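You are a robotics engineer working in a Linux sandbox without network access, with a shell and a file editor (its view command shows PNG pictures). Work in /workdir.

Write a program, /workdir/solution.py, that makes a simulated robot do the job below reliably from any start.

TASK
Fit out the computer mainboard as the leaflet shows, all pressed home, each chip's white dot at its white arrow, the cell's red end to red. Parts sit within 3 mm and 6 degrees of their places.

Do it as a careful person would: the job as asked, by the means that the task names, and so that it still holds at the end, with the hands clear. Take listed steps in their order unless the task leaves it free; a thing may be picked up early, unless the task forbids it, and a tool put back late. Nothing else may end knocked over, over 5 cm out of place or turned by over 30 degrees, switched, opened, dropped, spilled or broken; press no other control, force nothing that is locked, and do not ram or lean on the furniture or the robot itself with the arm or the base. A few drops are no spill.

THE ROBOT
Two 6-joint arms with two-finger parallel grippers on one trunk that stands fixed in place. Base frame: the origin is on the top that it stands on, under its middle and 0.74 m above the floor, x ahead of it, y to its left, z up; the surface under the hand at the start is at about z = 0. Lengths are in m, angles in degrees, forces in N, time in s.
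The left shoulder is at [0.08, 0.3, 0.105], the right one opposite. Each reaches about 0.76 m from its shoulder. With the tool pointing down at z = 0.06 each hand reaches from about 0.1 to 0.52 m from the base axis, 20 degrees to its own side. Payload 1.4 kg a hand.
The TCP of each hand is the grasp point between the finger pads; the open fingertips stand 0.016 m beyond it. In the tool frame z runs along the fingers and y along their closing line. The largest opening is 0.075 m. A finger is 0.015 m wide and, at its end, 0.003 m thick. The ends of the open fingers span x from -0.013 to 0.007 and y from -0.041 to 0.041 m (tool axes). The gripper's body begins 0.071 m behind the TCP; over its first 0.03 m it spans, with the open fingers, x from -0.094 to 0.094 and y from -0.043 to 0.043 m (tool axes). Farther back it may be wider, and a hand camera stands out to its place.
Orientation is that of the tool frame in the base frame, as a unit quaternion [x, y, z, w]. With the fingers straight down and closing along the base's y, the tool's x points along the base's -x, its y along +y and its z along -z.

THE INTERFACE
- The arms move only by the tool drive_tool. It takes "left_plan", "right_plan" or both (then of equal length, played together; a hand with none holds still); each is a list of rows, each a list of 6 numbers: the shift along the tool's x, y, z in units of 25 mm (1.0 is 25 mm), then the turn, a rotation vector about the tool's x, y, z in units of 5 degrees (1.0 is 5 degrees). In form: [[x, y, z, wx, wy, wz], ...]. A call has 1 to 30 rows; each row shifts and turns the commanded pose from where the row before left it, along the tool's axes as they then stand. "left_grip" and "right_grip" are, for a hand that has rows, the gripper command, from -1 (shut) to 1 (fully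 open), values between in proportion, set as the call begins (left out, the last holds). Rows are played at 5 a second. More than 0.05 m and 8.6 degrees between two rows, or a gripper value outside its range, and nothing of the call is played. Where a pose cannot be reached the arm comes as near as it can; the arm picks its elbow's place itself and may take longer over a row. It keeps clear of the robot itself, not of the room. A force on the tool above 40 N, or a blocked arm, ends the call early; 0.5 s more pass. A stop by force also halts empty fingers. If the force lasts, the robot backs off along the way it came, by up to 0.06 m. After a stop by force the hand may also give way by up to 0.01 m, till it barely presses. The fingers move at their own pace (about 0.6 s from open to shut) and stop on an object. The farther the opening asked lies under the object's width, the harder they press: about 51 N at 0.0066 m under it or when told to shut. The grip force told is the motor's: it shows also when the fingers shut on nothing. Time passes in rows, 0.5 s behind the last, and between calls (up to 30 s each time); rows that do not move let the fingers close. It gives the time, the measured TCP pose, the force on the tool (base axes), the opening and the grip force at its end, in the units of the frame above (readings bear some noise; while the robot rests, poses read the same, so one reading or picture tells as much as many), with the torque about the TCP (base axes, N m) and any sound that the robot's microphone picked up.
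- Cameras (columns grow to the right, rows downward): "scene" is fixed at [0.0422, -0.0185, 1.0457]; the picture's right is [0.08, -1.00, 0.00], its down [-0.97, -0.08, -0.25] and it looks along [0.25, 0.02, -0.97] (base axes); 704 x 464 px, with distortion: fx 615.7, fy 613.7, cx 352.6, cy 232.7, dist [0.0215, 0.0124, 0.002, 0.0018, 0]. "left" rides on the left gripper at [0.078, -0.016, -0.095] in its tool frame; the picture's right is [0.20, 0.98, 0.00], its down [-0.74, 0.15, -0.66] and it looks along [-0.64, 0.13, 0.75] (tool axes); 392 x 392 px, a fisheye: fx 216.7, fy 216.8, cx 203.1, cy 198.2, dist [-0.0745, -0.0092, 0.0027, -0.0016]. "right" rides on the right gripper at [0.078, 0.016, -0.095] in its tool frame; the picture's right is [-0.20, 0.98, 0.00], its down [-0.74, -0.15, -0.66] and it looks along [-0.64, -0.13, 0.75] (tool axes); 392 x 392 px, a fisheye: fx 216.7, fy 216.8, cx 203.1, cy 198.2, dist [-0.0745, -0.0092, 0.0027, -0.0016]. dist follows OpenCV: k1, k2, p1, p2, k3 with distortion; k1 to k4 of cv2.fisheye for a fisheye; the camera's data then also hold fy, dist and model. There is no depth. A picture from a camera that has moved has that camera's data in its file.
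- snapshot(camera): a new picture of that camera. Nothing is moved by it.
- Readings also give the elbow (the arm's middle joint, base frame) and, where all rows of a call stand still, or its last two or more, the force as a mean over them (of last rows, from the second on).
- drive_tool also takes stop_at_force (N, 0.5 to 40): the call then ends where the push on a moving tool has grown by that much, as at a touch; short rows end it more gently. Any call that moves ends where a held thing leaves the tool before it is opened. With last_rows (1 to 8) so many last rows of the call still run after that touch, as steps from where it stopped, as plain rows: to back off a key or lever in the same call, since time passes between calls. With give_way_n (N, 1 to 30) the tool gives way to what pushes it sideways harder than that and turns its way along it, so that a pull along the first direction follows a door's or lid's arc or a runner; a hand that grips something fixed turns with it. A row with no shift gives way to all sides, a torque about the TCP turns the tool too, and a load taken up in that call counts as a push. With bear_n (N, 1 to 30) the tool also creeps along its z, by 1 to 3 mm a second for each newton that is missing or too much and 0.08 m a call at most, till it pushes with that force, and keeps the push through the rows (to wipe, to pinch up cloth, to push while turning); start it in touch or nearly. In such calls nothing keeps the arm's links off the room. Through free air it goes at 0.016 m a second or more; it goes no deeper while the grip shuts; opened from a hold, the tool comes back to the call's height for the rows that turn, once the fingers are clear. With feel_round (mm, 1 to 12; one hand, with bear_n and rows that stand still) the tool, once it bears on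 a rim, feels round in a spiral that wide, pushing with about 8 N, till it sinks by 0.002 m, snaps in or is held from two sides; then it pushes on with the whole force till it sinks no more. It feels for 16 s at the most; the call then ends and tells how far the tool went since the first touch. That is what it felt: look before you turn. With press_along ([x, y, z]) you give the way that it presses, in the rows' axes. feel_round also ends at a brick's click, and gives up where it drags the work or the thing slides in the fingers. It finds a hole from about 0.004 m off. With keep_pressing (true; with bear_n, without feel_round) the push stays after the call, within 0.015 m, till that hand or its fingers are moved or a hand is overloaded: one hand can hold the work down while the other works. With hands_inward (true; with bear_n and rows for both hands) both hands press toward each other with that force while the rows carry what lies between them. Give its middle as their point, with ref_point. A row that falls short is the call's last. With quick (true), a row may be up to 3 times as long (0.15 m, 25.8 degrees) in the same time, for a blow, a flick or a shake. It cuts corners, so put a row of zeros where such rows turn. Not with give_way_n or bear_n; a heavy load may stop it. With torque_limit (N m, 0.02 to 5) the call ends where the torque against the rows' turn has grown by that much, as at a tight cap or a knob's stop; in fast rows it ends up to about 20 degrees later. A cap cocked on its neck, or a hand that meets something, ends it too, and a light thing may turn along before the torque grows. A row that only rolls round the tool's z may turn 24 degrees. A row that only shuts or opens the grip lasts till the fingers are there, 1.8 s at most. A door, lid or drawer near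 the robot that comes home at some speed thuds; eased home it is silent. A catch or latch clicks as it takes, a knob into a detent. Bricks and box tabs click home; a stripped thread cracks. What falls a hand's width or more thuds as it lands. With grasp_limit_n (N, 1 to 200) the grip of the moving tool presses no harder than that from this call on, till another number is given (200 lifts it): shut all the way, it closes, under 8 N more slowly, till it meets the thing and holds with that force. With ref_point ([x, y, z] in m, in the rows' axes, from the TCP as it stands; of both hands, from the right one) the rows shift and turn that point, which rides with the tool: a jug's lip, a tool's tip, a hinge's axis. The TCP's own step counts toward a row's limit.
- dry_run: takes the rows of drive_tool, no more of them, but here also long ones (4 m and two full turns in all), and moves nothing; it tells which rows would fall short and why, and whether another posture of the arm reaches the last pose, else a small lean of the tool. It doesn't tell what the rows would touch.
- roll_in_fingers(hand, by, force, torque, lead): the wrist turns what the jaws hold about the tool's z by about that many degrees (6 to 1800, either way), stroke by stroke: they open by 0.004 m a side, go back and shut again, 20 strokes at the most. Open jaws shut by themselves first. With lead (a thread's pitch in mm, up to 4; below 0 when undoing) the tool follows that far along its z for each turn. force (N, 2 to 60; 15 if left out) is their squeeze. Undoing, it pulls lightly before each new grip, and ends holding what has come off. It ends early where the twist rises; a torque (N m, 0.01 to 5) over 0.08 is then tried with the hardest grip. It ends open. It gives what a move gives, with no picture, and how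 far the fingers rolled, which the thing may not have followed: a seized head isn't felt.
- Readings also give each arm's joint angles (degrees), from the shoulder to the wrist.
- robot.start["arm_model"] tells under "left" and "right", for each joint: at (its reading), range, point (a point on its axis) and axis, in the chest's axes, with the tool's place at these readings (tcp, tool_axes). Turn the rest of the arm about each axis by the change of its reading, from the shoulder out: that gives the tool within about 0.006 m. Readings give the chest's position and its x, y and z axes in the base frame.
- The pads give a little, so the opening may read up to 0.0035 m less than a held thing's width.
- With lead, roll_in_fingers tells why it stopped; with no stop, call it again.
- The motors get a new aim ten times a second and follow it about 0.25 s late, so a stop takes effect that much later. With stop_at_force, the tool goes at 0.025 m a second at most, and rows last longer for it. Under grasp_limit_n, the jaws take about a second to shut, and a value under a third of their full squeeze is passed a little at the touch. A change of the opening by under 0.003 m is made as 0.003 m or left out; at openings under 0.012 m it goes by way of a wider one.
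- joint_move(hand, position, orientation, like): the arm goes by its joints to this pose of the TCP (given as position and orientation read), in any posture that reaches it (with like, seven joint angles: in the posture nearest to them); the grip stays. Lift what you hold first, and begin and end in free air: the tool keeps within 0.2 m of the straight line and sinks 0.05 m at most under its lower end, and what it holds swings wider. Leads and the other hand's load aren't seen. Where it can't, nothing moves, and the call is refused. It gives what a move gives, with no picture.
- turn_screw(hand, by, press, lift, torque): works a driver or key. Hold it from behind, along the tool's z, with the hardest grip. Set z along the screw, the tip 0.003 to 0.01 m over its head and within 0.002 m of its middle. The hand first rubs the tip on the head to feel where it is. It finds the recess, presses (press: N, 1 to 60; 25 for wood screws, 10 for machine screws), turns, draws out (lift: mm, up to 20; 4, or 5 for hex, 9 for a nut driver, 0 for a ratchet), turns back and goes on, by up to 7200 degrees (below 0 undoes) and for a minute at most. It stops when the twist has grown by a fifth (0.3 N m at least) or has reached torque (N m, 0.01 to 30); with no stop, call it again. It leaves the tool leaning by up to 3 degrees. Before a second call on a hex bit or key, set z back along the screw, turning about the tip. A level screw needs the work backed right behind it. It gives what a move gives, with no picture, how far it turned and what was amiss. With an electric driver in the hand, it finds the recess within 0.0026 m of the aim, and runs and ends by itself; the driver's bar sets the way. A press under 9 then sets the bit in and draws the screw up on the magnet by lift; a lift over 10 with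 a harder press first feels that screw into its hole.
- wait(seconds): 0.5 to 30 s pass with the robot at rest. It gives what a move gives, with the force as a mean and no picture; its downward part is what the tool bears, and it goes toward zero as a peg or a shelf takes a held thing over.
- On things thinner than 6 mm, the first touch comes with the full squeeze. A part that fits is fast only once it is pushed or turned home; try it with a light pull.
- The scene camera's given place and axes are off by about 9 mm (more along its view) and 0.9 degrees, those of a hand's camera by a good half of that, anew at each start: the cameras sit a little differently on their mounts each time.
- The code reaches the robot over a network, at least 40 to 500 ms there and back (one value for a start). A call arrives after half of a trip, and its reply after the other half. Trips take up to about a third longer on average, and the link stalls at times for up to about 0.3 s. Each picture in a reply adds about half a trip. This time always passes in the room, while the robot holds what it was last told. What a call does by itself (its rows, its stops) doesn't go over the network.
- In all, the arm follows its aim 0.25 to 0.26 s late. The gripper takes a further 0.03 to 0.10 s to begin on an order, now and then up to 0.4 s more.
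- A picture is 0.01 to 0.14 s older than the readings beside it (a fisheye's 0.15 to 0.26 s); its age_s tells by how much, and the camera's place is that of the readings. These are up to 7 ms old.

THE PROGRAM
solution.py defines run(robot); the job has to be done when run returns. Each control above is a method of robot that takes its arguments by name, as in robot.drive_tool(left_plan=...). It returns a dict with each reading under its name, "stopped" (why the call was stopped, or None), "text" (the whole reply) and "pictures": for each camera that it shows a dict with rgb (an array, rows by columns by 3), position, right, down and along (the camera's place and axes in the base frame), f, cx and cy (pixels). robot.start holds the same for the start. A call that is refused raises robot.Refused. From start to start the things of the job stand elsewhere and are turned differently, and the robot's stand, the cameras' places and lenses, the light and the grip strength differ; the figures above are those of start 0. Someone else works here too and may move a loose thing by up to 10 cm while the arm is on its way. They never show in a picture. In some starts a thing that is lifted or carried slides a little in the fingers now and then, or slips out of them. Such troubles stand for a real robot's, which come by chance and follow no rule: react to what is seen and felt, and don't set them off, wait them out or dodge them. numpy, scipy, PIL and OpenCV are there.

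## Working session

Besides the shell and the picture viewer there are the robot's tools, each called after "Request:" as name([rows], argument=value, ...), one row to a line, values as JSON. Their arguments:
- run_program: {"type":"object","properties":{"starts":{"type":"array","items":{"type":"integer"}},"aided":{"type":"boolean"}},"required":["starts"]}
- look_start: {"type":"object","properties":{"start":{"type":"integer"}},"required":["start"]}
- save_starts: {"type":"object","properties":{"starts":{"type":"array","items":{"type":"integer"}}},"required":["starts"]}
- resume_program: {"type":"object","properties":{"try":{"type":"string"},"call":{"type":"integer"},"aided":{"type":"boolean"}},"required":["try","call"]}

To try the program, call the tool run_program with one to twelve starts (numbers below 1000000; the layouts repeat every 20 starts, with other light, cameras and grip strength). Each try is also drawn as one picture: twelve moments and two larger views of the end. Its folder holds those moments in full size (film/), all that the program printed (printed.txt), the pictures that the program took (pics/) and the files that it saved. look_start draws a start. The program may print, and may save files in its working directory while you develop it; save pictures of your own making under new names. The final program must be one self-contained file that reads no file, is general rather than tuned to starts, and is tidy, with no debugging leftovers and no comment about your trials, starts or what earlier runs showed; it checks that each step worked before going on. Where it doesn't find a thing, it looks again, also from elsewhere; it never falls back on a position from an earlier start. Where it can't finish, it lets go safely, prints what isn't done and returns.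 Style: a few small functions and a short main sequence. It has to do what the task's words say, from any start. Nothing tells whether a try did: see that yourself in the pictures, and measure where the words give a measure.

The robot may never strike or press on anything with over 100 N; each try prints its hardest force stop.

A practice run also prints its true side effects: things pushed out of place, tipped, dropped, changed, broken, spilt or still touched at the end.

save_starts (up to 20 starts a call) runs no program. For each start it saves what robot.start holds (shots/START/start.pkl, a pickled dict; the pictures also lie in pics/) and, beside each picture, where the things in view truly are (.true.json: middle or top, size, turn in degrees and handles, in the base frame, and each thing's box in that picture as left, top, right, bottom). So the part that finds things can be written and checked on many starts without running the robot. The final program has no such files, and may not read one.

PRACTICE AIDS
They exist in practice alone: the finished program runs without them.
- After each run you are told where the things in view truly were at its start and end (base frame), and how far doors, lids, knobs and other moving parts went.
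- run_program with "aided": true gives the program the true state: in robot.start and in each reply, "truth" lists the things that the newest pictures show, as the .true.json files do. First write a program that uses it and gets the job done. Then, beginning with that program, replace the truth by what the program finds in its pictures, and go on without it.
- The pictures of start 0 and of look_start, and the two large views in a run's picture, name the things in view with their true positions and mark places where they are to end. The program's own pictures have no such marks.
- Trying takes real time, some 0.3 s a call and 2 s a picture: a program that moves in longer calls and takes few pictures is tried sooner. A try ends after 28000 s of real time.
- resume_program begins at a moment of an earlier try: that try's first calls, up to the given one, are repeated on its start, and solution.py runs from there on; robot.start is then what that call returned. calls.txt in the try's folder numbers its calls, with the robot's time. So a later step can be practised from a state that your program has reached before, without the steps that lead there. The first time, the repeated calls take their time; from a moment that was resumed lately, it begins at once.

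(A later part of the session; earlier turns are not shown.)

```bash
cd /workdir && cat src/f_job.py && cat dev/wrap.py
```

```text
# ---------------------------------------------------------------- looking around

def park(arm):
    if abs(arm.aim - arm.parked).max() > 0.5:
        arm.travel(arm.parked)


def bring(arm, joints, opening=None):
    """Move an arm a long way, after the other one has made room."""
    for other in arm.scene.arms:
        if other is not arm:
            park(other)
    arm.travel(joints, opening)


def go_to_see(arms, target, height, yaw=0):
    """Hold a hand that high over the target, turned by about that yaw from its reach; gives the arm, or None."""
    ways = [(arm, target[:2] - carry(arm.stand, arm.points)[0, :2]) for arm in arms]
    for lean, turn, (arm, way) in product((0, -12, 12, -24, -36), (0, 25, -25, 50, -50), sorted(ways, key=lambda w: norm(w[1]))):
        T = upright(*target, np.degrees(np.arctan2(way[1], way[0])) + yaw + turn, lean) @ pose(-12, 0, -height)
        joints = arm.joints_for(T, 3)
        if joints is not None and hand_room(T[None], 75, arm.surroundings(), most=16.0)[0] > 9:
            bring(arm, joints, 75)
            return arm
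    return None


def views_of(arms, sights):
    """Pictures of the sights, each given as x, y, z, the hand's height above that and its yaw."""
    arms_there = (go_to_see(arms, np.array(sight[:3], float), *sight[3:]) for sight in sights)
    return [arm.look() for arm in arms_there if arm]


def quality_of(part, Ts, views, scene):
    """How well the colours in the views bear out each of these poses of a part, from -1 to 1."""
    return part.looks.quality(np.array(Ts), views, [evidence(view, part.looks.colours, scene.known(part)) for view in views])


def find_board(scene):
    """Find the mat from where the arms stand, then let each arm learn its errors over the board."""
    for lift, swing in ((0, 0), (10, 0), (10, 20)):
        for arm in scene.arms:
            arm.drive(arm.parked + [arm.sign * swing, -lift, 0, 0, 0, 0], opening=75)
        kit, quality = find_kit([arm.snap() for arm in scene.arms], (360, 0), 200, (0,))
        if quality > 0.15:
            break
    else:
        raise Trouble('the board is not in sight')
    for arm in scene.arms:
        arm.stand = inv(kit)
    for arm in scene.arms:
        for x, y in ((0, 200), (-40, 240), (40, 180)):
            if go_to_see([arm], np.array([x, arm.sign * y, MAT_TOP]), 105) and arm.fit_fingers(arm.snap()):
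                break
        views = views_of([arm], [(0, arm.sign * 95, BOARD_TOP, 85, 0), (-15, arm.sign * 75, BOARD_TOP, 62, -60 * arm.sign)])
        if max([view.fit for view in views], default=0) < 0.45:
            raise Trouble('the board is not recognised')


def heed_dot(chip, views):
    """Turn a chip's pose round if the pictures show its dot at the other end."""
    chip.views = chip.views + views
    if chip.kind == 'chip' and dot_lead(chip, chip.views) < -1.5:
        chip.lay(chip.T @ HALF_TURN, chip.spread)


def sort_out(scene, kind, views):
    """Tell which of the parts of a kind lies on which rest, and which way round."""
    parts, rests = [part for part in scene.parts if part.kind == kind], np.array(RESTS[kind])
    for part in parts:
        part.T = None
    fits = np.array([quality_of(part, [*rests, *rests @ HALF_TURN], views, scene).reshape(2, -1) for part in parts])
    for i, j in zip(*linear_sum_assignment(fits.max(1), maximize=True)):
        if fits[i, :, j].max() > 0.1:
            parts[i].lay(rests[j] @ HALF_TURN if fits[i, 1, j] > fits[i, 0, j] + 0.05 else rests[j], ON_REST)
            heed_dot(parts[i], views)


def survey(scene):
    """Find the board, what lies on the rests beside it, and roughly where the other parts lie."""
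    for kind, rests in RESTS.items():
        for part, rest in zip([part for part in scene.parts if part.kind == kind], rests):
            part.lay(rest, ON_REST)
    find_board(scene)
    right = views_of(scene.arms[1:], [(x, y, MAT_TOP, 95, yaw) for x, y, yaw in (
        (-150, -130, 0), (-130, -250, 0), (-70, -360, 0), (10, -260, 0), (60, -370, 0), (125, -280, 0))])
    left = views_of(scene.arms[:1], [(x, y, 28, 75, 0) for x, y in ((55, 270), (-25, 300), (-85, 270))])
    for kind in RESTS:
        sort_out(scene, kind, left if kind == 'chip' else right)
    for part in scene.parts:
        if part.kind not in RESTS:
            T, quality = lying(part, part.looks, right, scene.known(), np.array([0, -270]), 220)
            if quality > 0.15:
                part.lay(T)


def inspect(scene, part, T):
    """Look closely from three sides at what may be the part; tells whether it is."""
    before, middle = part.last, carry(T, part.middle[None])[0]
    part.lay(T)
    views = views_of(scene.arms, [(*middle, 68, yaw) for yaw in (-60, 0, 60)])
    T, quality = lying(part, part.looks, views, scene.known(part), middle, 30)
    if part.kind == 'chip' and before is not None and T[:3, 1] @ before[:3, 1] < 0:
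        T = T @ HALF_TURN
    part.lay(T)
    off, _, fit, _ = align(views, [part], scene.known(), part.pivot, LOOSE)
    if quality < 0.25 or fit < 0.35:
        part.T, part.last = None, before
        return False
    part.lay(about(part.pivot, off) @ T, LOOSE)
    part.views = []
    heed_dot(part, views)
    return True


def hunt(scene, part):
    """Find a part: first where it was last seen, then farther and farther from there."""
    if part.T is not None and inspect(scene, part, part.T):
        return
    near = [] if part.last is None else [part.last[:2, 3]]
    places = np.array(list(product((-160, -30, 100), range(-375, 400, 125))), float)
    tried = []
    for place in near + sorted(places, key=lambda place: norm(place - (near[0] if near else (0, -300)))):
        views = views_of(scene.arms, [(*place, MAT_TOP, 105, 0)])
        if views:
            T, quality = lying(part, part.looks, views, scene.known(), place, 105)
            if quality > 0.25 and all(norm(T[:3, 3] - other) > 20 for other in tried):
                tried.append(T[:3, 3])
                if inspect(scene, part, T):
                    return
    raise Trouble('it is nowhere to be seen')


# ---------------------------------------------------------------- handling

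def hover(arm, H, opening=None):
    """Bring the tool to a safe height over the pose H."""
    heights = (arm.joints_for(approach(H, height), 1.5) for height in (HOVER, 27, 20))
    bring(arm, next((joints for joints in heights if joints is not None), arm.goal(H)), opening)


def recheck(arm, part, planned):
    """Look at a part that is about to be gripped, and correct its pose."""
    view = arm.look()
    off = align([view], [part], arm.scene.known(), part.pivot, part.spread)[0]
    part.lay(about(part.pivot, off) @ part.T, part.spread)
    if quality_of(part, [part.T], [view], arm.scene)[0] < 0.05:
        part.T = None
        raise Trouble('it no longer lies where it was seen')
    heed_dot(part, [view])
    if norm(carry(part.T, part.corners) - carry(planned, part.corners), axis=1).max() > 5:
        raise Trouble('it lies otherwise than it seemed')


def holds(arm, width):
    return max(width - 4, 1) < arm.opening < width + 1


def pick(arm, part, grip):
    planned = part.T
    hover(arm, part.T @ grip.T, max(45, grip.width + GAPE))
    recheck(arm, part, planned)
    arm.go(approach(part.T @ grip.T, 16), opening=grip.width + GAPE)
    recheck(arm, part, planned)
    H = part.T @ grip.T
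    arm.settle(approach(H, 6), (1.2, 1.2, 2, 2, 2, 2), 3)
    arm.settle(H, (0.9, 0.9, 0.5, 2, 2, 1.5), 7)
    arm.drive(opening=0, rest=4)
    arm.part, arm.width, part.T = part, grip.width, None
    arm.held = poses(step(arm.T, H) * [1, 0, 1, 0, 1, 0]) @ inv(grip.T)
    if not holds(arm, grip.width):
        release(arm)
        raise Trouble('the fingers missed it')
    arm.rise(HOVER)


def release(arm):
    part, arm.part = arm.part, None
    part.lay(arm.T @ arm.held)
    arm.drive(opening=max(arm.width, arm.opening) + GAPE - 1, rest=3)
    arm.rise(30)


def look_at_load(arm):
    """Learn where the hand is, and how the part sits in its fingers."""
    part, scene = arm.part, arm.scene
    if not holds(arm, arm.width):
        arm.part, part.last = None, pose(*(part.last[:3, 3] + arm.T[:3, 3]) / 2) @ pose(*-part.last[:3, 3]) @ part.last
        raise Trouble('it slipped out of the fingers')
    view = copy(arm.look())
    *view.hand, load = view.hand
    pads = arm.T @ pose(z=TIP - 4)
    firm, slid = (align([view], [load], scene.known() + [load], pads, spread, rough)
                  for spread, rough in ((spread_of(0.7, 0.4, 0.6, 0.4, 1.2, 0.5), False), (spread_of(3, 0.4, 2, 0.4, 6, 0.5), True)))
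    off, _, fit, _ = slid if slid[3] > 1.2 * firm[3] + 4 else firm
    if fit > 0.3:
        arm.held = inv(arm.T) @ about(pads, off) @ load.T


def press(arm, T):
    """Lower the held part to the pose T and press it straight down, harder and harder till it snaps in."""
    arm.drive(arm.goal(T @ inv(arm.held)) + arm.aim - arm.joints, pace=3, rest=1)
    start, snapped = arm.aim, 'snap' in arm.text
    for force in (9, 18, 27):
        arm.drive(start + arm.push(arm.joints, arm.held[:3, 3], force), pace=4)
        snapped |= 'snap' in arm.text
        if snapped and force > 10:
            break
    arm.drive(arm.joints, pace=10, rest=1)
    return snapped


def insert(arm, part, home):
    def over(height, x=0, y=0):
        return pose(x, y, height) @ home @ inv(arm.held)

    hover(arm, over(0))
    for nudge in ((0, 0), (0, 0), (1, 0), (-1, 0), (0, 1.2), (0, -1.2)):
        arm.go(over(part.rise + 10))
        look_at_load(arm)
        arm.settle(over(part.rise + 4), (1, 1, 1.5, 1.5, 1.5, 1), 3)
        look_at_load(arm)
        arm.settle(over(part.rise + 1.8, *nudge), (0.35, 0.45, 1.2, 1, 1, 0.5), 9)
        if press(arm, pose(*nudge, 1) @ home):
            break
    else:
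        raise Trouble('it does not snap in')
    release(arm)
    part.lay(home)
    if quality_of(part, [home], [arm.look()], arm.scene)[0] < -0.15:
        part.T = None
        raise Trouble('it is not in its place')
    part.done, part.spread = True, ON_REST


def put_down(arm, T):
    hover(arm, T @ inv(arm.held))
    look_at_load(arm)
    arm.go(pose(z=10) @ T @ inv(arm.held))
    arm.settle(pose(z=5) @ T @ inv(arm.held), (0.7, 0.7, 1.5, 2, 2, 1), 4)
    arm.settle(pose(z=0.8) @ T @ inv(arm.held), (1, 1, 0.8, 3, 3, 3), 4)
    release(arm)


def back_off(arm, origin):
    """After trouble: lift the hand, and lay back what it still holds."""
    try:
        arm.rise(15)
        if arm.part:
            put_down(arm, origin)
    except Trouble:
        if arm.part:
            release(arm)


def advance(scene, part):
    """Bring a part home, or a step nearer to it."""
    if part.T is None or part.spread is None:
        hunt(scene, part)
    origin, (arm, grip, target) = part.T, plan(scene.arms, part)
    try:
        pick(arm, part, grip)
        if any(target is home for home in part.homes):
            insert(arm, part, target)
        else:
            put_down(arm, target)
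    except Trouble:
        back_off(arm, origin)
        raise


def attempt(subject, action, *arguments):
    """Tells whether the action went without trouble."""
    try:
        action(*arguments)
        return True
    except Trouble as trouble:
        print(f'{subject}: {trouble}')
        return False


def run(robot):
    scene = Scene()
    scene.arms = [Arm(robot, side, scene) for side in ('left', 'right')]
    if attempt('survey', survey, scene):
        for part in scene.parts * 2:
            for _ in range(5):
                if not part.done and (part.needs is None or part.needs.done):
                    attempt(part.name, advance, scene, part)
    for arm in scene.arms:
        attempt('parking', park, arm)
    missing = [part.name for part in scene.parts if not part.done]
    print('Not fitted: ' + ', '.join(missing) if missing else 'All parts are fitted.')


# ======== development logging
import pickle, time, traceback
np.set_printoptions(precision=2, suppress=True, linewidth=200)
LOG, VIEWS, EVENTS, STATE = [], [], [], dict(tag='', truth={}, t=0)
_F = open('trace.txt', 'w')
def say(*a):
    print('[%d %.0fs]' % (len(LOG), STATE['t']), *a, file=_F, flush=True)
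class Rec:
    def __init__(s, robot): s.robot = robot; s.start = robot.start; s.Refused = robot.Refused
    def __getattr__(s, name):
        def call(**kw):
            r = getattr(s.robot, name)(**kw); LOG.append((name, kw, {k: v for k, v in r.items() if k != 'pictures'})); STATE['t'] = r.get('time', STATE['t'])
            x = extra_text(r)
            if x and name != 'snapshot': say('   TEXT', x[:200])
            return r
        return call
def extra_text(r):
    return ' | '.join(l for l in r['text'].split('\n') if l and not l.startswith(('time', 'left_', 'right_', 'chest', 'left joints', 'right joints', 'stops so far')))
def hook(owner, name):
    def deco(f):
        g = globals() if owner is None else None
        old = g[name] if g else getattr(owner, name)
        new = lambda *a, **k: f(old, *a, **k)
        if g: g[name] = new
        else: setattr(owner, name, new)
    return deco
def brief(T): return '(%.1f %.1f %.1f yaw %.0f tilt %.0f)' % (*T[:3, 3], np.degrees(np.arctan2(-T[0, 1], T[1, 1])), np.degrees(np.arccos(min(1, abs(T[2, 2])))) if T[2, 2] < -0.5 and 0 else np.degrees(np.arccos(np.clip(T[2, 2], -1, 1))))
def world_miss(A, B): return (step(A, B).reshape(2, 3) @ A[:3, :3].T).ravel()
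@hook(Arm, 'look')
def _(old, arm, view=None):
    T, st, t = arm.T, arm.stand, time.process_time(); v = old(arm, view)
    say('  look %d %s' % (len(VIEWS), arm.side[0]), arm.T[:3, 3].round(), 'corr', world_miss(T, arm.T).round(1), 'fit %.2f' % v.fit, 'RESTAND' + brief(arm.stand @ inv(st)) if arm.stand is not st else '', 'cpu %.1f' % (time.process_time() - t))
    VIEWS.append(dict(rgb=v.rgb.astype(np.uint8), T=v.T, tool=arm.T, open=arm.opening, fit=v.fit, count=0, tag=STATE['tag'], f=v.focal, c=v.centre, bend=v.bend, tint=v.tint, side=arm.side, call=len(LOG), stand=arm.stand,
                      parts={p.name: p.T for p in arm.scene.parts}, load=(arm.part.name, arm.held) if arm.part else None, joints=arm.joints))
    return v
@hook(Arm, 'settle')
def _(old, arm, T, within, tries):
    n = len(LOG); r = old(arm, T, within, tries); say('  settle n=%d' % (len(LOG) - n), world_miss(T, arm.T), 'lag', arm.aim - arm.joints); return r
@hook(Arm, 'fit_fingers')
def _(old, arm, view):
    m = arm.mount; r = old(arm, view); say('fingers', r, (arm.mount @ inv(m))[:3, 3]); return r
@hook(Arm, 'drive')
def _(old, arm, *a, **k):
    try: return old(arm, *a, **k)
    finally:
        if STATE.get('press') is not None:
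            r = LOG[-1][2]; say('   press', world_miss(STATE['press'], arm.T @ arm.held), 'F', np.array(r.get(arm.side + '_mean force', r[arm.side + '_ft_force'])).round(1), 'o %.1f' % arm.opening)
@hook(None, 'press')
def _(old, arm, T):
    STATE['press'] = pose(z=-1) @ T
    try: return old(arm, T)
    finally: STATE['press'] = None
@hook(None, 'look_at_load')
def _(old, arm):
    h = arm.held; STATE['al'] = []; old(arm); say('  in hand', step(pose(), pose(z=4 - TIP) @ arm.held @ inv(h) @ pose(z=TIP - 4)), STATE['al'][-2:], 'o %.1f' % arm.opening)
@hook(None, 'align')
def _(old, *a, **k):
    r = old(*a, **k); STATE.setdefault('al', []).append('%.2f/%d' % r[2:]); return r
@hook(None, 'recheck')
def _(old, arm, part, planned):
    T = part.T
    try: old(arm, part, planned)
    finally: say('  recheck', world_miss(T, part.last), STATE['al'][-1], 'q', STATE.get('q'))
@hook(None, 'quality_of')
def _(old, part, Ts, *a):
    r = STATE['q'] = old(part, Ts, *a)
    if len(Ts) > 1 or part.spread is None: say('  quality', part.name, r)
    return r
@hook(None, 'lying')
def _(old, part, *a):
    t = time.process_time(); r = old(part, *a); say('  lying', part.name, brief(r[0] @ pose(*part.middle)), 'q %.2f cpu %.1f' % (r[1], time.process_time() - t)); return r
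@hook(None, 'inspect')
def _(old, scene, part, T):
    r = old(scene, part, T); say(' inspect', r, STATE['al'][-1], brief(part.T @ pose(*part.middle)) if r else ''); return r
@hook(None, 'dot_lead')
def _(old, chip, views):
    r = old(chip, views)
    if abs(r) < 30: say('  dot', chip.name, '%.1f' % r)
    return r
@hook(None, 'find_kit')
def _(old, *a):
    r = old(*a); say('  kit', brief(r[0]), '%.2f' % r[1]); return r
@hook(None, 'plan')
def _(old, arms, part):
    t = time.process_time(); arm, g, T = r = old(arms, part)
    say('PLAN', part.name, arm.side, 'from', brief(part.T), 'to', brief(T), 'w %.0f slant %.0f/%.0f yaw %.0f tip %.1f cpu %.1f' % (g.width, slant(part.T @ g.T), slant(T @ g.T), np.degrees(np.arctan2(-(T @ g.T)[0, 1], (T @ g.T)[1, 1])), (g.T @ [0, 0, TIP, 1])[2], time.process_time() - t)); return r
@hook(None, 'pick')
def _(old, arm, part, grip):
    try: old(arm, part, grip)
    finally: say(' picked o %.1f' % arm.opening)
@hook(None, 'attempt')
def _(old, subject, action, *a):
    STATE['tag'] = subject; say('=====', subject)
    def inner(*b):
        try: action(*b)
        except Trouble as e: say('TROUBLE', e); raise Trouble('%s [%d]' % (e, len(LOG)))
    return old(subject, inner, *a)
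@hook(None, 'run')
def _(old, robot):
    try: old(Rec(robot))
    except Exception: print(traceback.format_exc()[-1500:])
    finally:
        print('calls', len(LOG), 'looks', len(VIEWS), 'time %.0f cpu %.0f' % (STATE['t'], time.process_time()), 'presses', sum('   press' in l and 0 for l in []))
        pickle.dump((LOG, VIEWS), open('log.pkl', 'wb'))
```

```bash
cd /workdir && cat src/d_arm.py
```

```text
# ---------------------------------------------------------------- arms

FINGER_POINTS = np.vstack([FINGERS[1].corners, Thing(FINGERS[1].solids[:1]).skin(300)[0], FINGERS[1].skin(120)[0],
                           FINGERS[1].samples[abs(FINGERS[1].samples[:, 2] - 16) < 0.1, :3]])
BODY = Thing([box(96, 55, (-135, -69), HAND, 16), disc(-44, 0, (-270, -135), 60, HAND, 25)])
BODY_POINTS = np.vstack([BODY.corners, BODY.samples[:, :3], BODY.skin(300)[0]])


def hand_room(Ts, opening, things, load=np.zeros((0, 3)), most=8.0):
    """For each tool pose, how far hand and load stay clear of the things, less a margin that grows up the hand."""
    points = np.vstack([(FINGER_POINTS + [0, opening / 2, 0]) * [1, side, 1] for side in (-1, 1)] + [BODY_POINTS, load])
    gaps = gap(carry(Ts, points).reshape(-1, 3), things, most).reshape(len(Ts), -1)
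    return np.where(gaps < most, gaps - np.clip(0.06 * (TIP - points[:, 2]), 0, 5), most).min(1)


def upright(x, y, z, yaw, lean=0):
    """The tool pointing down, turned by yaw and leaning about its closing line."""
    return pose(x, y, z, rz=yaw) @ pose(ry=180 + lean)


def pose_from(place, turn):
    T = np.eye(4)
    T[:3, :3], T[:3, 3] = turn.as_matrix(), np.multiply(place, 1000)
    return T


class Arm:
    """An arm whose joint offsets, wrist error, stand and base-joint play are learnt from each picture."""

    JITTER = spread_of(0.5, 0.5, 0.5, 0.2, 0.2, 0.2)
    STAND_DOUBT = spread_of(*[0] * 12, 10, 10, 2, 0.4, 0.4, 2, 0)
    STIFFNESS = np.array([1.4, 1.4, 1.4, 0.175, 0.175, 0.175])  # N m per degree

    def __init__(self, robot, side, scene):
        self.robot, self.side, self.scene, self.sign = robot, side, scene, 1 if side == 'left' else -1
        model, chest = robot.start['arm_model'][side], robot.start['chest position']
        self.used = np.flatnonzero(np.any(model['axis'], axis=1))
        self.zero, self.limits, axes, points = (np.array(model[k], float)[self.used] for k in ('at', 'range', 'axis', 'point'))
        self.axes, self.points = axes / norm(axes, axis=1, keepdims=True), (points + chest) * 1000
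        self.tool = pose_from(np.add(model['tcp'], chest), Rotation.from_matrix(np.transpose(model['tool_axes'])))
        self.stand, self.errors, self.local = pose(), np.r_[np.zeros(18), -0.12], pose()
        self.doubt = spread_of(*[1.5] * 6, 2, 2, 2, 0.4, 0.4, 0.4, 0, 0, 2, 0, 0, 0, 0.04) + self.STAND_DOUBT
        self.joints, self.play, self.tint, self.trunk = self.zero, 0, np.zeros(3), Thing(trunk_shape(-self.sign))
        self.part, self.held, self.width = None, None, 0
        self.note(robot.start)
        self.aim = self.parked = self.joints
        picture = robot.start['pictures'][side]
        turn = Rotation.from_matrix(np.transpose([picture[k] for k in ('right', 'down', 'along')]))
        self.mount = inv(self.chain(self.joints)[0]) @ pose_from(picture['position'], turn)

    def chain(self, joints):
        """The tool's pose as the motors tell it, and its Jacobian in the tool's axes."""
        links = poses(np.c_[np.zeros((6, 3)), self.axes * (joints - self.zero)[:, None]])
        links[:, :3, 3] = self.points - np.einsum('nij,nj->ni', links[:, :3, :3], self.points)
        for i in range(1, 6):
            links[i] = links[i - 1] @ links[i]
        T = links[5] @ self.tool
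        axes = np.einsum('nij,nj->ni', links[:, :3, :3], self.axes)
        levers = T[:3, 3] - np.einsum('nij,nj->ni', links[:, :3, :3], self.points) - links[:, :3, 3]
        return T, np.c_[np.radians(np.cross(axes, levers)) @ T[:3, :3], axes @ T[:3, :3]].T

    def solve(self, T, joints):
        """Joint angles for a pose as the motors tell it, or None."""
        for _ in range(16):
            reached, jacobian = self.chain(joints)
            miss = step(reached, T)
            if abs(miss).max() < 0.005:
                return np.r_[joints[:5], (joints[5] + 180) % 360 - 180]
            change = np.linalg.solve(jacobian.T @ jacobian + 1e-4 * np.eye(6), jacobian.T @ miss)
            joints = joints + change * min(1, 40 / abs(change).max())
        return None

    def slack(self, errors):
        return errors[:6] + np.r_[errors[18] * self.play, np.zeros(5)]

    def model(self, joints, errors):
        return poses(errors[12:18]) @ self.stand @ self.chain(joints + self.slack(errors))[0] @ poses(errors[6:12])

    @property
    def T(self):
        """Where the tool truly is."""
        return self.model(self.joints, self.errors) @ self.local

    def allows(self, joints, margin=0.0):
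        return joints is not None and (abs(joints - self.limits.mean(1)) < np.ptp(self.limits, axis=1) / 2 - margin).all()

    def joints_for(self, T, margin=0.5):
        """The readings at which the tool truly has the pose T, or None where that is out of reach."""
        told = inv(poses(self.errors[12:18]) @ self.stand) @ T @ inv(poses(self.errors[6:12]) @ self.local)
        swing = np.degrees(np.arctan2(*(told[1::-1, 3] - self.points[0, 1::-1])))
        roll = (swing - np.degrees(np.arctan2(-told[0, 1], told[1, 1])) + 180) % 360 - 180
        if abs(roll) > 150 or norm(told[:2, 3] - self.points[0, :2]) > 680:
            return None
        joints = self.solve(told, np.array([swing, 25, 78, 77, 90, roll]))
        if joints is not None:
            joints = joints - self.slack(self.errors)
        return joints if self.allows(joints, margin) else None

    def push(self, joints, point, force):
        """How far the command must lead the joints for a point of the tool to press straight down with the force."""
        T, jacobian = self.chain(joints + self.errors[:6])
        down = -force * T[2, :3]
        return (np.degrees(down) @ jacobian[:3] + np.cross(point, down) @ jacobian[3:]) / 1000 / self.STIFFNESS

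    def surroundings(self, but=None):
        return self.scene.known(but) + [self.trunk.at(self.stand)]

    def note(self, reply):
        """Take in a reply's readings."""
        read = pose_from(reply[self.side + '_position'], Rotation.from_quat(reply[self.side + '_orientation']))
        told = np.array(reply[self.side + '_joint angles'])[self.used]
        joints = self.solve(read, told)
        joints = told if joints is None else joints
        self.play, self.joints = np.clip(self.play + (joints[0] - self.joints[0]) / 0.15, -1, 1), joints
        self.opening, self.text = reply[self.side + '_opening'] * 1000, reply['text']

    def drive(self, *stops, opening=None, pace=35, rest=2):
        """Move the command through these joint angles and let it rest; a stop on the way is trouble."""
        stops = [self.aim] + [np.clip(joints, self.limits[:, 0] + 0.3, self.limits[:, 1] - 0.3) for joints in stops]
        angles = [self.aim]
        for first, last in zip(stops, stops[1:]):
            whole = step(self.chain(first)[0], self.chain(last)[0])
            n = np.ceil(max(norm(whole[:3]) / pace, norm(whole[3:]) / 7.8, abs(last - first).max() / 12))
            angles += list(np.linspace(first, last, int(n) + 1)[1:])
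        path = [self.chain(joints)[0] for joints in angles]
        rows = [(step(A, B) / [25, 25, 25, 5, 5, 5]).round(6).tolist() for A, B in zip(path, path[1:])] + [[0] * 6] * rest
        grip = {} if opening is None else {self.side + '_grip': float(np.clip(opening / 37.5 - 1, -1, 1))}
        for i in range(0, len(rows), 30):
            try:
                reply = self.robot.drive_tool(**{self.side + '_plan': rows[i:i + 30]}, **grip)
            except self.robot.Refused as refusal:
                self.aim = angles[min(i, len(angles) - 1)]
                raise Trouble(f'a move was refused ({refusal})')
            self.note(reply)
            if reply['stopped'] or 'out of reach' in self.text:
                self.aim = self.joints
                raise Trouble(f'the {self.side} arm was stopped ({reply["stopped"]})')
        self.aim = stops[-1]

    def goal(self, T):
        joints = self.joints_for(T)
        if joints is None:
            raise Trouble(f'out of the {self.side} arm\'s reach')
        return joints

    def go(self, T, **options):
        """A short move to the pose T."""
        self.drive(self.goal(T), **options)

    def rise(self, height, **options):
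        """Go straight up, or where the arm can't do that, tip it back at the shoulder."""
        joints = self.joints_for(pose(z=height) @ self.T)
        self.drive(self.joints - [0, height / 6, 0, 0, 0, 0] if joints is None else joints, **options)

    def settle(self, T, within, tries):
        """Work the tool to the pose T against the joints' friction; `within` is given in the board's axes."""
        for _ in range(tries):
            miss = step(self.T, T).reshape(2, 3) @ self.T[:3, :3].T
            if (abs(miss.ravel()) < within).all():
                return
            goal = self.goal(T)
            self.drive(goal + np.clip(self.aim - self.joints, -1.5, 1.5), rest=1)

    def travel(self, goal, opening=None):
        """A long move to these joint angles, by the lowest way that keeps clear of everything."""
        (first, _), (last, _) = self.chain(self.joints), self.chain(goal)
        whole = step(first, last)
        n = int(max(norm(whole[:3]) / 32, norm(whole[3:]) / 7, abs(goal - self.joints)[5] / 7)) + 2
        bent, straight = np.linspace(self.joints, goal, n), []
        for joints, place in zip(bent, np.linspace(first[:3, 3], last[:3, 3], n)):
            T = self.chain(joints)[0]
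            T[:3, 3] = place
            straight.append(self.solve(T, joints))
        ways = [np.array(straight), bent] if all(self.allows(joints) for joints in straight) else [bent]
        load = carry(self.held, self.part.corners) if self.part else np.zeros((0, 3))
        width = self.opening if opening is None else opening
        best, least = None, np.inf
        for lift, way in product((0, 4, 8, 13, 20), ways):
            if lift < least:
                way = way - [0, lift, 0, 0, 0, 0]
                Ts = np.array([self.model(joints, self.errors) for a, b in zip(way, way[1:])
                               for joints in np.linspace(a, b, 3, endpoint=False)])
                cost = lift + 2 * np.maximum(7 - hand_room(Ts, width, self.surroundings(), load, 12.0), 0).sum()
                best, least = (way, cost) if cost < least else (best, least)
        self.drive(*best, goal, opening=opening, pace=42)

    def put(self, view):
        """Give a view the hand's present pose."""
        T = self.T
        view.T, view.tint = T @ self.mount, self.tint
        view.hand = hand_at(T, self.opening) + [self.trunk.at(self.stand)] + ([self.part.at(T @ self.held)] if self.part else [])
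        return view

    def snap(self):
        return self.put(View(self.robot.snapshot(camera=self.side)['pictures'][self.side]))

    def learn(self, view):
        """Learn from the known things in a view where the hand truly is; tells the share and number of edges that fit."""
        self.local = pose()
        guess = self.T
        slopes = np.transpose([step(guess, self.model(self.joints, self.errors + 0.01 * e)) for e in np.eye(19)]) / 0.01
        spread = slopes @ self.doubt @ slopes.T + self.JITTER
        off, left, fit, count = align([self.put(view)], self.scene.landmarks(), self.scene.known(), guess, spread,
                                      np.trace(spread) > 6)
        if fit > 0.4:
            gain = self.doubt @ slopes.T @ inv(spread)
            self.errors = self.errors - gain @ off
            self.doubt = self.doubt - gain @ (spread - left) @ gain.T
            self.local = inv(self.T) @ guess @ inv(poses(off))
        return fit, count

    def look(self, view=None):
        """Take a picture and learn from it. Where it fits badly, see whether the mat lies elsewhere."""
        view, before = view or self.snap(), dict(vars(self))
        view.fit, count = self.learn(view)
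        if view.fit < 0.5:
            first = dict(vars(self))
            vars(self).update(before)
            shift, _ = find_kit([self.put(view)], (0, 0), 100, (0,))
            self.stand, self.doubt = inv(shift) @ self.stand, self.doubt + self.STAND_DOUBT
            fit, more = self.learn(view)
            if fit > 0.5 and more > 1.25 * count + 40:
                view.fit = fit
            else:
                vars(self).update(first)
        if view.fit > 0.4:
            self.tint = tint_of(self.put(view), self.scene.known())
        return self.put(view)

    def fit_fingers(self, view):
        """Set the camera's place on the hand by where the fingers show."""
        hand, view.hand = view.hand, []
        off, _, fit, _ = align([view], hand[:2], self.scene.known() + hand, self.T, spread_of(4, 4, 4, 0.1, 0.1, 0.1), True)
        if fit > 0.3:
            self.mount = inv(poses(off)) @ self.mount
        return fit > 0.3
```

```bash
cd /workdir && cat src/c_vision.py src/c_region.py
```

```text
# ---------------------------------------------------------------- pictures

class View:
    """A hand camera's picture, taken from the pose T past the hand's own parts."""

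    def __init__(self, picture, T=None, hand=()):
        self.rgb, self.T, self.hand, self.fit = picture['rgb'].astype(np.float32), T, hand, 0
        self.focal, self.centre = np.array([picture['f'], picture['fy']]), np.array([picture['cx'], picture['cy']])
        self.bend, self.tint = np.r_[picture['dist'][3::-1], 1], np.zeros(3)

    def pixels(self, local):
        """Where points, given in the camera's axes, show in the picture."""
        off_axis = np.hypot(local[..., 0], local[..., 1]) + 1e-9
        angle = np.minimum(np.arctan2(off_axis, local[..., 2]), 1.4)
        return local[..., :2] * (angle * np.polyval(self.bend, angle ** 2) / off_axis)[..., None] * self.focal + self.centre

    def project(self, points):
        return self.pixels(carry(inv(self.T), points))

    def rays(self, pixels):
        flat = (pixels - self.centre) / self.focal
        radius, angles = norm(flat, axis=-1, keepdims=True) + 1e-9, np.linspace(0, 1.4, 500)
        angle = np.interp(radius, angles * np.polyval(self.bend, angles ** 2), angles)
        return np.concatenate([flat * np.sin(angle) / radius, np.cos(angle)], -1) @ self.T[:3, :3].T

    def shows(self, pixels):
        return ((norm((pixels - self.centre) / self.focal, axis=-1) < 0.93)
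                & (pixels > 6).all(-1) & (pixels < np.array(self.rgb.shape[1::-1]) - 7).all(-1))


def sample(image, pixels, how=cv2.INTER_LINEAR):
    return cv2.remap(image, pixels.astype(np.float32), None, how)


def outline(view, targets, scene):
    """The targets' edge points that should show in the view: places, pixels, normals and colour steps."""
    points = np.vstack([carry(t.T, t.samples[:, :3]) for t in targets])
    along = np.vstack([t.samples[:, 3:] @ t.T[:3, :3].T for t in targets])
    own = np.vstack([t.colours for t in targets])
    pixels = view.project(points)
    tangent = view.project(points + 0.1 * along) - pixels
    keep = view.shows(pixels) & (norm(tangent, axis=1) > 0.04)
    points, own, pixels, tangent = points[keep], own[keep], pixels[keep], tangent[keep]
    normal = tangent[:, ::-1] * [-1, 1] / norm(tangent, axis=1, keepdims=True)
    beside = pixels[:, None] + normal[:, None] * np.array([-1.6, -0.25, 0.25, 1.6])[:, None]
    depth, colour = cast(scene + view.hand, view.T[:3, 3], view.rays(beside).reshape(-1, 3))
    depth, colour = depth.reshape(-1, 4) - norm(points - view.T[:3, 3], axis=1)[:, None], colour.reshape(-1, 4, 3)
    change = colour[:, 2] - colour[:, 1]
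    contrast = norm(change, axis=1)
    mine = ((colour[:, 1:3] == own[:, None]).all(2) & (abs(depth[:, 1:3]) < 3)).any(1) & (depth[:, 1:3].min(1) > -3)
    keep = mine & (contrast > 35) & (norm(colour[:, [0, 3]] - colour[:, [1, 2]], axis=2).max(1) < 0.3 * contrast)
    return points[keep], pixels[keep], normal[keep], change[keep]


def agreement(gradient, change, penalty):
    """How much of a colour gradient goes the way of the expected colour step."""
    along = (gradient * change).sum(-1) / norm(change, axis=-1)
    return along - penalty * np.sqrt(np.maximum((gradient ** 2).sum(-1) - along ** 2, 0))


def measure(view, pixels, normal, change, reach):
    """How far along its normal each edge really lies, and how clearly it shows."""
    offsets = np.arange(-reach - 2.5, reach + 2.6, 0.5)
    line = pixels[:, None] + normal[:, None] * offsets[:, None]
    profile = np.mean([sample(view.rgb, line + k * normal[:, None, ::-1] * [1, -1], cv2.INTER_CUBIC) for k in (-1, 0, 1)], 0)
    taps = np.arange(-4, 5)[None] * 0.5
    kernel = taps * np.exp(-taps ** 2)
    kernel /= (kernel * taps).sum()
    offsets, change = offsets[4:-4], change[:, None]
    clear = agreement(cv2.filter2D(profile, -1, kernel)[:, 4:-4], change, 0.7)
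    steep = agreement(cv2.filter2D(np.maximum(profile / 255, 0) ** 2.2, -1, kernel)[:, 4:-4], change, 0)
    peak = (steep[:, 1:-1] >= steep[:, :-2]) & (steep[:, 1:-1] > steep[:, 2:])
    worth = np.minimum(clear, 0.15 * norm(change, axis=2) + 0.2 * clear) * np.exp(-0.5 * (offsets / reach) ** 2)
    worth = np.where(peak, worth[:, 1:-1], -1)
    i, j = np.arange(len(worth)), worth.argmax(1) + 1
    a, b, c = steep[i, j - 1], steep[i, j], steep[i, j + 1]
    return offsets[j] + 0.25 * (a - c) / np.minimum(a - 2 * b + c, -1e-9), np.where(worth.max(1) > 0, clear[i, j], 0)


def evolve(score, trials, spread, rounds):
    """The best of the trial steps after some rounds of crossing and shaking the best ones."""
    rng = np.random.default_rng(0)
    for k in range(rounds):
        best = trials[np.argsort(-score(trials, k))[:40]]
        a, b, c = (best[rng.integers(0, n, 700)] for n in (10, 40, 40))
        trials = np.vstack([best, a + 0.5 * (b - c) + rng.multivariate_normal(np.zeros(6), spread, 700) * 0.1 * 0.8 ** k])
    return best[0]


def rough_step(views, targets, scene, pivot, spread):
    """The step about the pivot, within the spread, that lays the targets' outline on the pictures' edges."""
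    rng = np.random.default_rng(0)
    outlines = [outline(view, targets, scene) for view in views]
    blurs = (5, 4, 3, 2.5, 2, 1.5, 1.2)

    def score(trials, k):
        total = -0.02 * (trials @ inv(spread) * trials).sum(1)
        for view, (points, _, normal, change) in zip(views, outlines):
            i = rng.permutation(len(points))[:300]
            if len(i):
                pixels = view.pixels(carry(inv(view.T) @ pivot @ poses(trials) @ inv(pivot), points[i]))
                soft = cv2.GaussianBlur(view.rgb, (0, 0), blurs[k])
                gradient = (sample(soft, pixels + normal[i]) - sample(soft, pixels - normal[i])) * blurs[k] / 2
                total += np.clip(agreement(gradient, change[i], 0.5), 0, 12).mean(1)
        return total

    return evolve(score, rng.multivariate_normal(np.zeros(6), spread, 3000), spread, len(blurs))


def align(views, targets, scene, pivot, spread, rough=False):
    """Fit the targets to the edges in the views, by one step about the pivot with the given covariance.

    Gives the step, its remaining covariance, and the share and number of the edge points that then fit.
    """
    before = [t.T for t in targets]
    total = rough_step(views, targets, scene, pivot, spread) if rough else np.zeros(6)
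    left, fits = spread, np.zeros(0, bool)
    for reach in (4, 3, 2, 2):
        moved = pivot @ poses(total)
        for target, T in zip(targets, before):
            target.T = moved @ inv(pivot) @ T
        rows = []
        for view in views:
            points, pixels, normal, change = outline(view, targets, scene)
            if len(points):
                shifted = view.project(carry(pivot @ poses(total + 0.01 * np.eye(6)) @ inv(moved), points))
                rows.append(np.c_[((shifted - pixels) * normal).sum(2).T / 0.01,
                                  np.transpose(measure(view, pixels, normal, change, reach))])
        if not rows:
            break
        slopes, off, clear = np.vstack(rows)[:, :6], *np.vstack(rows)[:, 6:].T
        more = np.zeros(6)
        for width in reach * np.array([1, 0.5, 0.3, 0.2]):
            weight = np.clip(clear / 12, 0, 1) ** 2 / (1 + ((off - slopes @ more) / width) ** 2) ** 2
            left = inv(slopes.T @ (slopes * weight[:, None]) + inv(spread))
            more = left @ (slopes.T @ (weight * off) - inv(spread) @ total)
        total, fits = total + more, (abs(off - slopes @ more) < 0.7) & (clear > 3)
    for target, T in zip(targets, before):
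        target.T = T
    return total, left, fits.sum() / max(len(fits), 1), fits.sum()


def spread_of(*sigmas):
    return np.diag(np.square(sigmas, dtype=float))


# ---------------------------------------------------------------- finding things by their colours

WAYS = Rotation.random(300, 0).apply([0, 0, 1])
FACES = poses([(0, 0, 0, *turn, 0) for turn in ((0, 0), (0, 90), (0, -90), (90, 0), (-90, 0), (0, 180))])
COARSE = np.dstack(np.meshgrid(*[np.arange(98) * 4 + 1.5] * 2))


def shades(rgb):
    """Brightness and two hues, on a log scale."""
    return np.log(np.add(rgb, 12.0)) @ np.array([[0.333, 0.707, -0.408], [0.333, 0, 0.816], [0.333, -0.707, -0.408]])


def likeness(seen, colour):
    """How likely the shades are on a face of the colour, be it in light, shadow or glare."""
    own = shades(colour)
    strength, (a, b) = norm(own[1:]), own[1:] / norm(own[1:])
    widths = np.array([0.5 if colour in (METAL, GAPS) else 0.35, 0.05 + 0.25 * strength, 0.045 + 0.06 * strength])
    off = (seen - own) @ np.array([[1, 0, 0], [0, a, -b], [0, b, a]]) / widths
    return (1 + (off ** 2).sum(-1) / 6) ** -4.5 / (1000 * widths.prod())


def backdrop(view, scene):
    """The colours that the known things give the picture, coarsely; not a number where that is unknown."""
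    colours = cast(scene + view.hand, view.T[:3, 3], view.rays(COARSE).reshape(-1, 3))[1].reshape(98, 98, 3)
    colours[(colours == HAND).all(2) | ~view.shows(COARSE)] = np.nan
    return colours


def tint_of(view, scene):
    """The camera's colour cast, told by the mat."""
    mat = (backdrop(view, scene) == MAT).all(2)
    return np.median(shades(sample(view.rgb, COARSE)[mat]), 0) - shades(MAT) if mat.sum() > 150 else view.tint


def evidence(view, colours, scene):
    """For each colour a map from 1 (the pixel has it, and the scene doesn't explain that) to -1."""
    seen, behind = shades(cv2.GaussianBlur(view.rgb, (0, 0), 0.7)) - view.tint, backdrop(view, scene)

    def widened(mask, by):
        return cv2.dilate(np.kron(np.uint8(mask), np.ones((4, 4), np.uint8)), np.ones((by, by))) > 0

    usual = np.zeros(seen.shape[:2])
    for colour in np.unique(behind[~np.isnan(behind[..., 0])], axis=0):
        there = widened((behind == colour).all(2), 7)
        usual[there] = np.maximum(usual[there], likeness(seen[there], tuple(colour)))
    maps = []
    for colour in colours:
        own, floor = likeness(seen, colour), 0.05 * likeness(shades(colour), colour)
        maps.append((own - usual - floor) / (own + usual + 1.5 * floor))
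        if colour == GAPS:
            grooves = cv2.morphologyEx(np.float32(seen[..., 0]), cv2.MORPH_BLACKHAT, np.ones((7, 7)))
            maps[-1] = np.clip(cv2.blur(grooves, (5, 5)) / 0.05 - 1.5, -1, maps[-1])
    return np.where(widened(np.isnan(behind[..., 0]), 3), np.nan, maps)


class Looks:
    """Coloured points on a thing's outside, and how much each of them shows in each of the WAYS."""

    def __init__(self, thing, n):
        points, normals, owners, area = thing.skin(n)
        plain = [solid.colour != VAGUE for solid in thing.solids]
        self.points, self.normals, owners = (a[np.take(plain, owners)] for a in (points, normals, owners))
        self.colours = sorted({thing.solids[k].colour for k in owners})
        self.paint = np.array([self.colours.index(thing.solids[k].colour) for k in owners])
        self.mirrors = np.array([colour == METAL for colour in self.colours])[self.paint]
        self.middle, alone = thing.middle, [thing.at(pose())]
        telling = np.array([2 if colour in (GOLD, YELLOW, RED, BLUE, GAPS) else 1 for colour in self.colours])[self.paint]
        self.shown = np.zeros((len(WAYS), len(owners)), np.float32)
        for shown, way in zip(self.shown, WAYS):
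            rays = self.points - 3000 * way
            free = cast(alone, 3000 * way, rays / norm(rays, axis=1, keepdims=True))[0] > norm(rays, axis=1) - 0.3
            shown[:] = np.maximum(self.normals @ way, 0) * free * telling * area

    def score(self, Ts, views, maps):
        """How far the views bear out each of the poses, and how much of the thing they could show."""
        total, area = np.zeros((2, len(Ts)))
        dull = ~self.mirrors | (Ts[:, 2, :3] @ self.normals.T > 0.6)
        for view, values in zip(views, maps):
            local = carry(np.float32(inv(view.T) @ Ts), np.float32(self.points))
            to_eye = np.einsum('ni,nij->nj', view.T[:3, 3] - Ts[:, :3, 3], Ts[:, :3, :3]) - self.middle
            x, y = np.moveaxis(np.clip(view.pixels(local) + 0.5, 0, 391).astype(int), -1, 0)
            found = values[self.paint, y, x]
            weight = self.shown[(to_eye @ WAYS.T).argmax(1)] * dull * ~np.isnan(found) * 150 ** 2 / (local ** 2).sum(2)
            total, area = total + (weight * np.nan_to_num(found)).sum(1), area + weight.sum(1)
        return total, area

    def quality(self, Ts, views, maps):
        total, area = self.score(Ts, views, maps)
        return total / (area + 30)


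def search(looks, views, maps, Ts, shake, lay=lambda Ts: Ts):
    """Climb from the trial poses to the best one; `lay` puts poses on the ground. Also tells how well it fits."""
    rng = np.random.default_rng(0)

    def rate(Ts):
        totals = np.concatenate([looks.score(Ts[i:i + 500], views, maps)[0] for i in range(0, len(Ts), 500)])
        return totals, carry(Ts, looks.middle[None])[:, 0]

    Ts = lay(Ts)
    totals, middles = rate(Ts)
    for keep, size in ((60, 1), (50, 0.8), (40, 0.6), (25, 0.5), (15, 0.4), (10, 0.3), (6, 0.2), (3, 0.12), (1, 0.08)):
        best = np.argsort(-totals * 0.985 ** middles[:, 2])[:keep]
        steps = rng.normal(size=(20 + 200 // keep, len(best), 6)) * shake * size
        steps[0] = 0
        pivots = poses(np.c_[middles[best], np.zeros((len(best), 3))])
        Ts = lay((about(pivots, steps) @ Ts[best]).reshape(-1, 4, 4))
        totals, middles = rate(Ts)
        heirs = (totals * 0.96 ** middles[:, 2]).reshape(-1, len(best)).argmax(0) * len(best) + np.arange(len(best))
        Ts, totals, middles = Ts[heirs], totals[heirs], middles[heirs]
    return Ts[0], looks.quality(Ts, views, maps)[0]


def lying(thing, looks, views, scene, centre, radius):
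    """The likeliest pose of a thing that lies any way up within the radius of the centre, and how well that fits."""
    rng, n = np.random.default_rng(0), 6000
    ground, maps = skyline(scene), [evidence(view, looks.colours, scene) for view in views]
    places = np.array([(*(centre[:2] + d), 0) for d in product(np.arange(-radius, radius + 1, 3.0), repeat=2)])
    places[:, 2] = ground(places) + np.ptp(thing.corners, axis=0).min() / 2
    signs = np.zeros(len(places))
    for view, values in zip(views, maps):
        x, y = np.clip(view.project(places), 0, 391).astype(int).T
        signs += cv2.blur(np.nan_to_num(values).max(0), (7, 7))[y, x]
    odds = np.maximum(signs, 0) ** 2 * (places[:, 2] < 70) + 1e-6
    places = places[rng.choice(len(places), n, p=odds / odds.sum())]
    tilts = np.c_[np.zeros((n, 3)), rng.normal(size=(n, 2)) * rng.choice([1, 10, 22], (n, 1)), np.zeros(n)]
    Ts = (poses(np.c_[places, np.zeros((n, 2)), rng.uniform(-180, 180, n)]) @ poses(tilts)
          @ FACES[rng.choice(6, n, p=[0.4, 0.15, 0.15, 0.05, 0.05, 0.2])] @ pose(*-looks.middle))
    support = np.vstack([looks.points[:150], thing.corners[:8], thing.corners[ConvexHull(thing.corners).vertices]])

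    def lay(Ts):
        points = carry(Ts, support)
        Ts[:, 2, 3] += (ground(points) - points[..., 2]).max(1)
        return Ts

    return search(looks, views, maps, Ts, [3, 3, 0, 7, 7, 8], lay)


KIT = Looks(Thing(board_shape() + bench_shape()[1:]), 2500)


def find_kit(views, centre, radius, turns):
    """The pose of the mat with the board on it, within the radius of the centre, and how well that fits."""
    maps = [evidence(view, KIT.colours, [Thing(bench_shape()[:1], pose())]) for view in views]
    shifts = np.arange(-radius, radius + 1, 20)
    Ts = poses([(centre[0] + x, centre[1] + y, 0, 0, 0, turn) for x, y, turn in product(shifts, shifts, turns)])
    return search(KIT, views, maps, Ts, [10, 10, 0, 0, 0, 1.5])


def dot_lead(chip, views):
    """How much more a chip's +y end than its other end shows a light dot and a dark notch, in percent."""
    length, marks = chip.high[0, 1], {1: [], -1: []}
    for view, end in product(views, marks):
        points = carry(chip.T, np.array([(x, end * (length - y), 0) for y in (5.7, 4.9, 4.1, 2, 1.5, 1)
                                         for x in (-0.6, 0, 0.6, -3.8, -3, 3, 3.8)]))
        pixels, distance = view.project(points), norm(points[0] - view.T[:3, 3])
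        if distance < 210 and view.shows(pixels).all() and cast(view.hand, view.T[:3, 3], view.rays(pixels))[0].min() > distance:
            light = 100 * shades(sample(view.rgb, pixels.reshape(6, 7, 2), cv2.INTER_CUBIC).clip(0))[..., 0]
            excess = light[:, :3].mean(1) - light[:, 3:].mean(1)
            marks[end].append(excess[:3].mean() - excess[3:].mean())
    return sum(end * sum(found) / (len(found) + 0.5) for end, found in marks.items())
```

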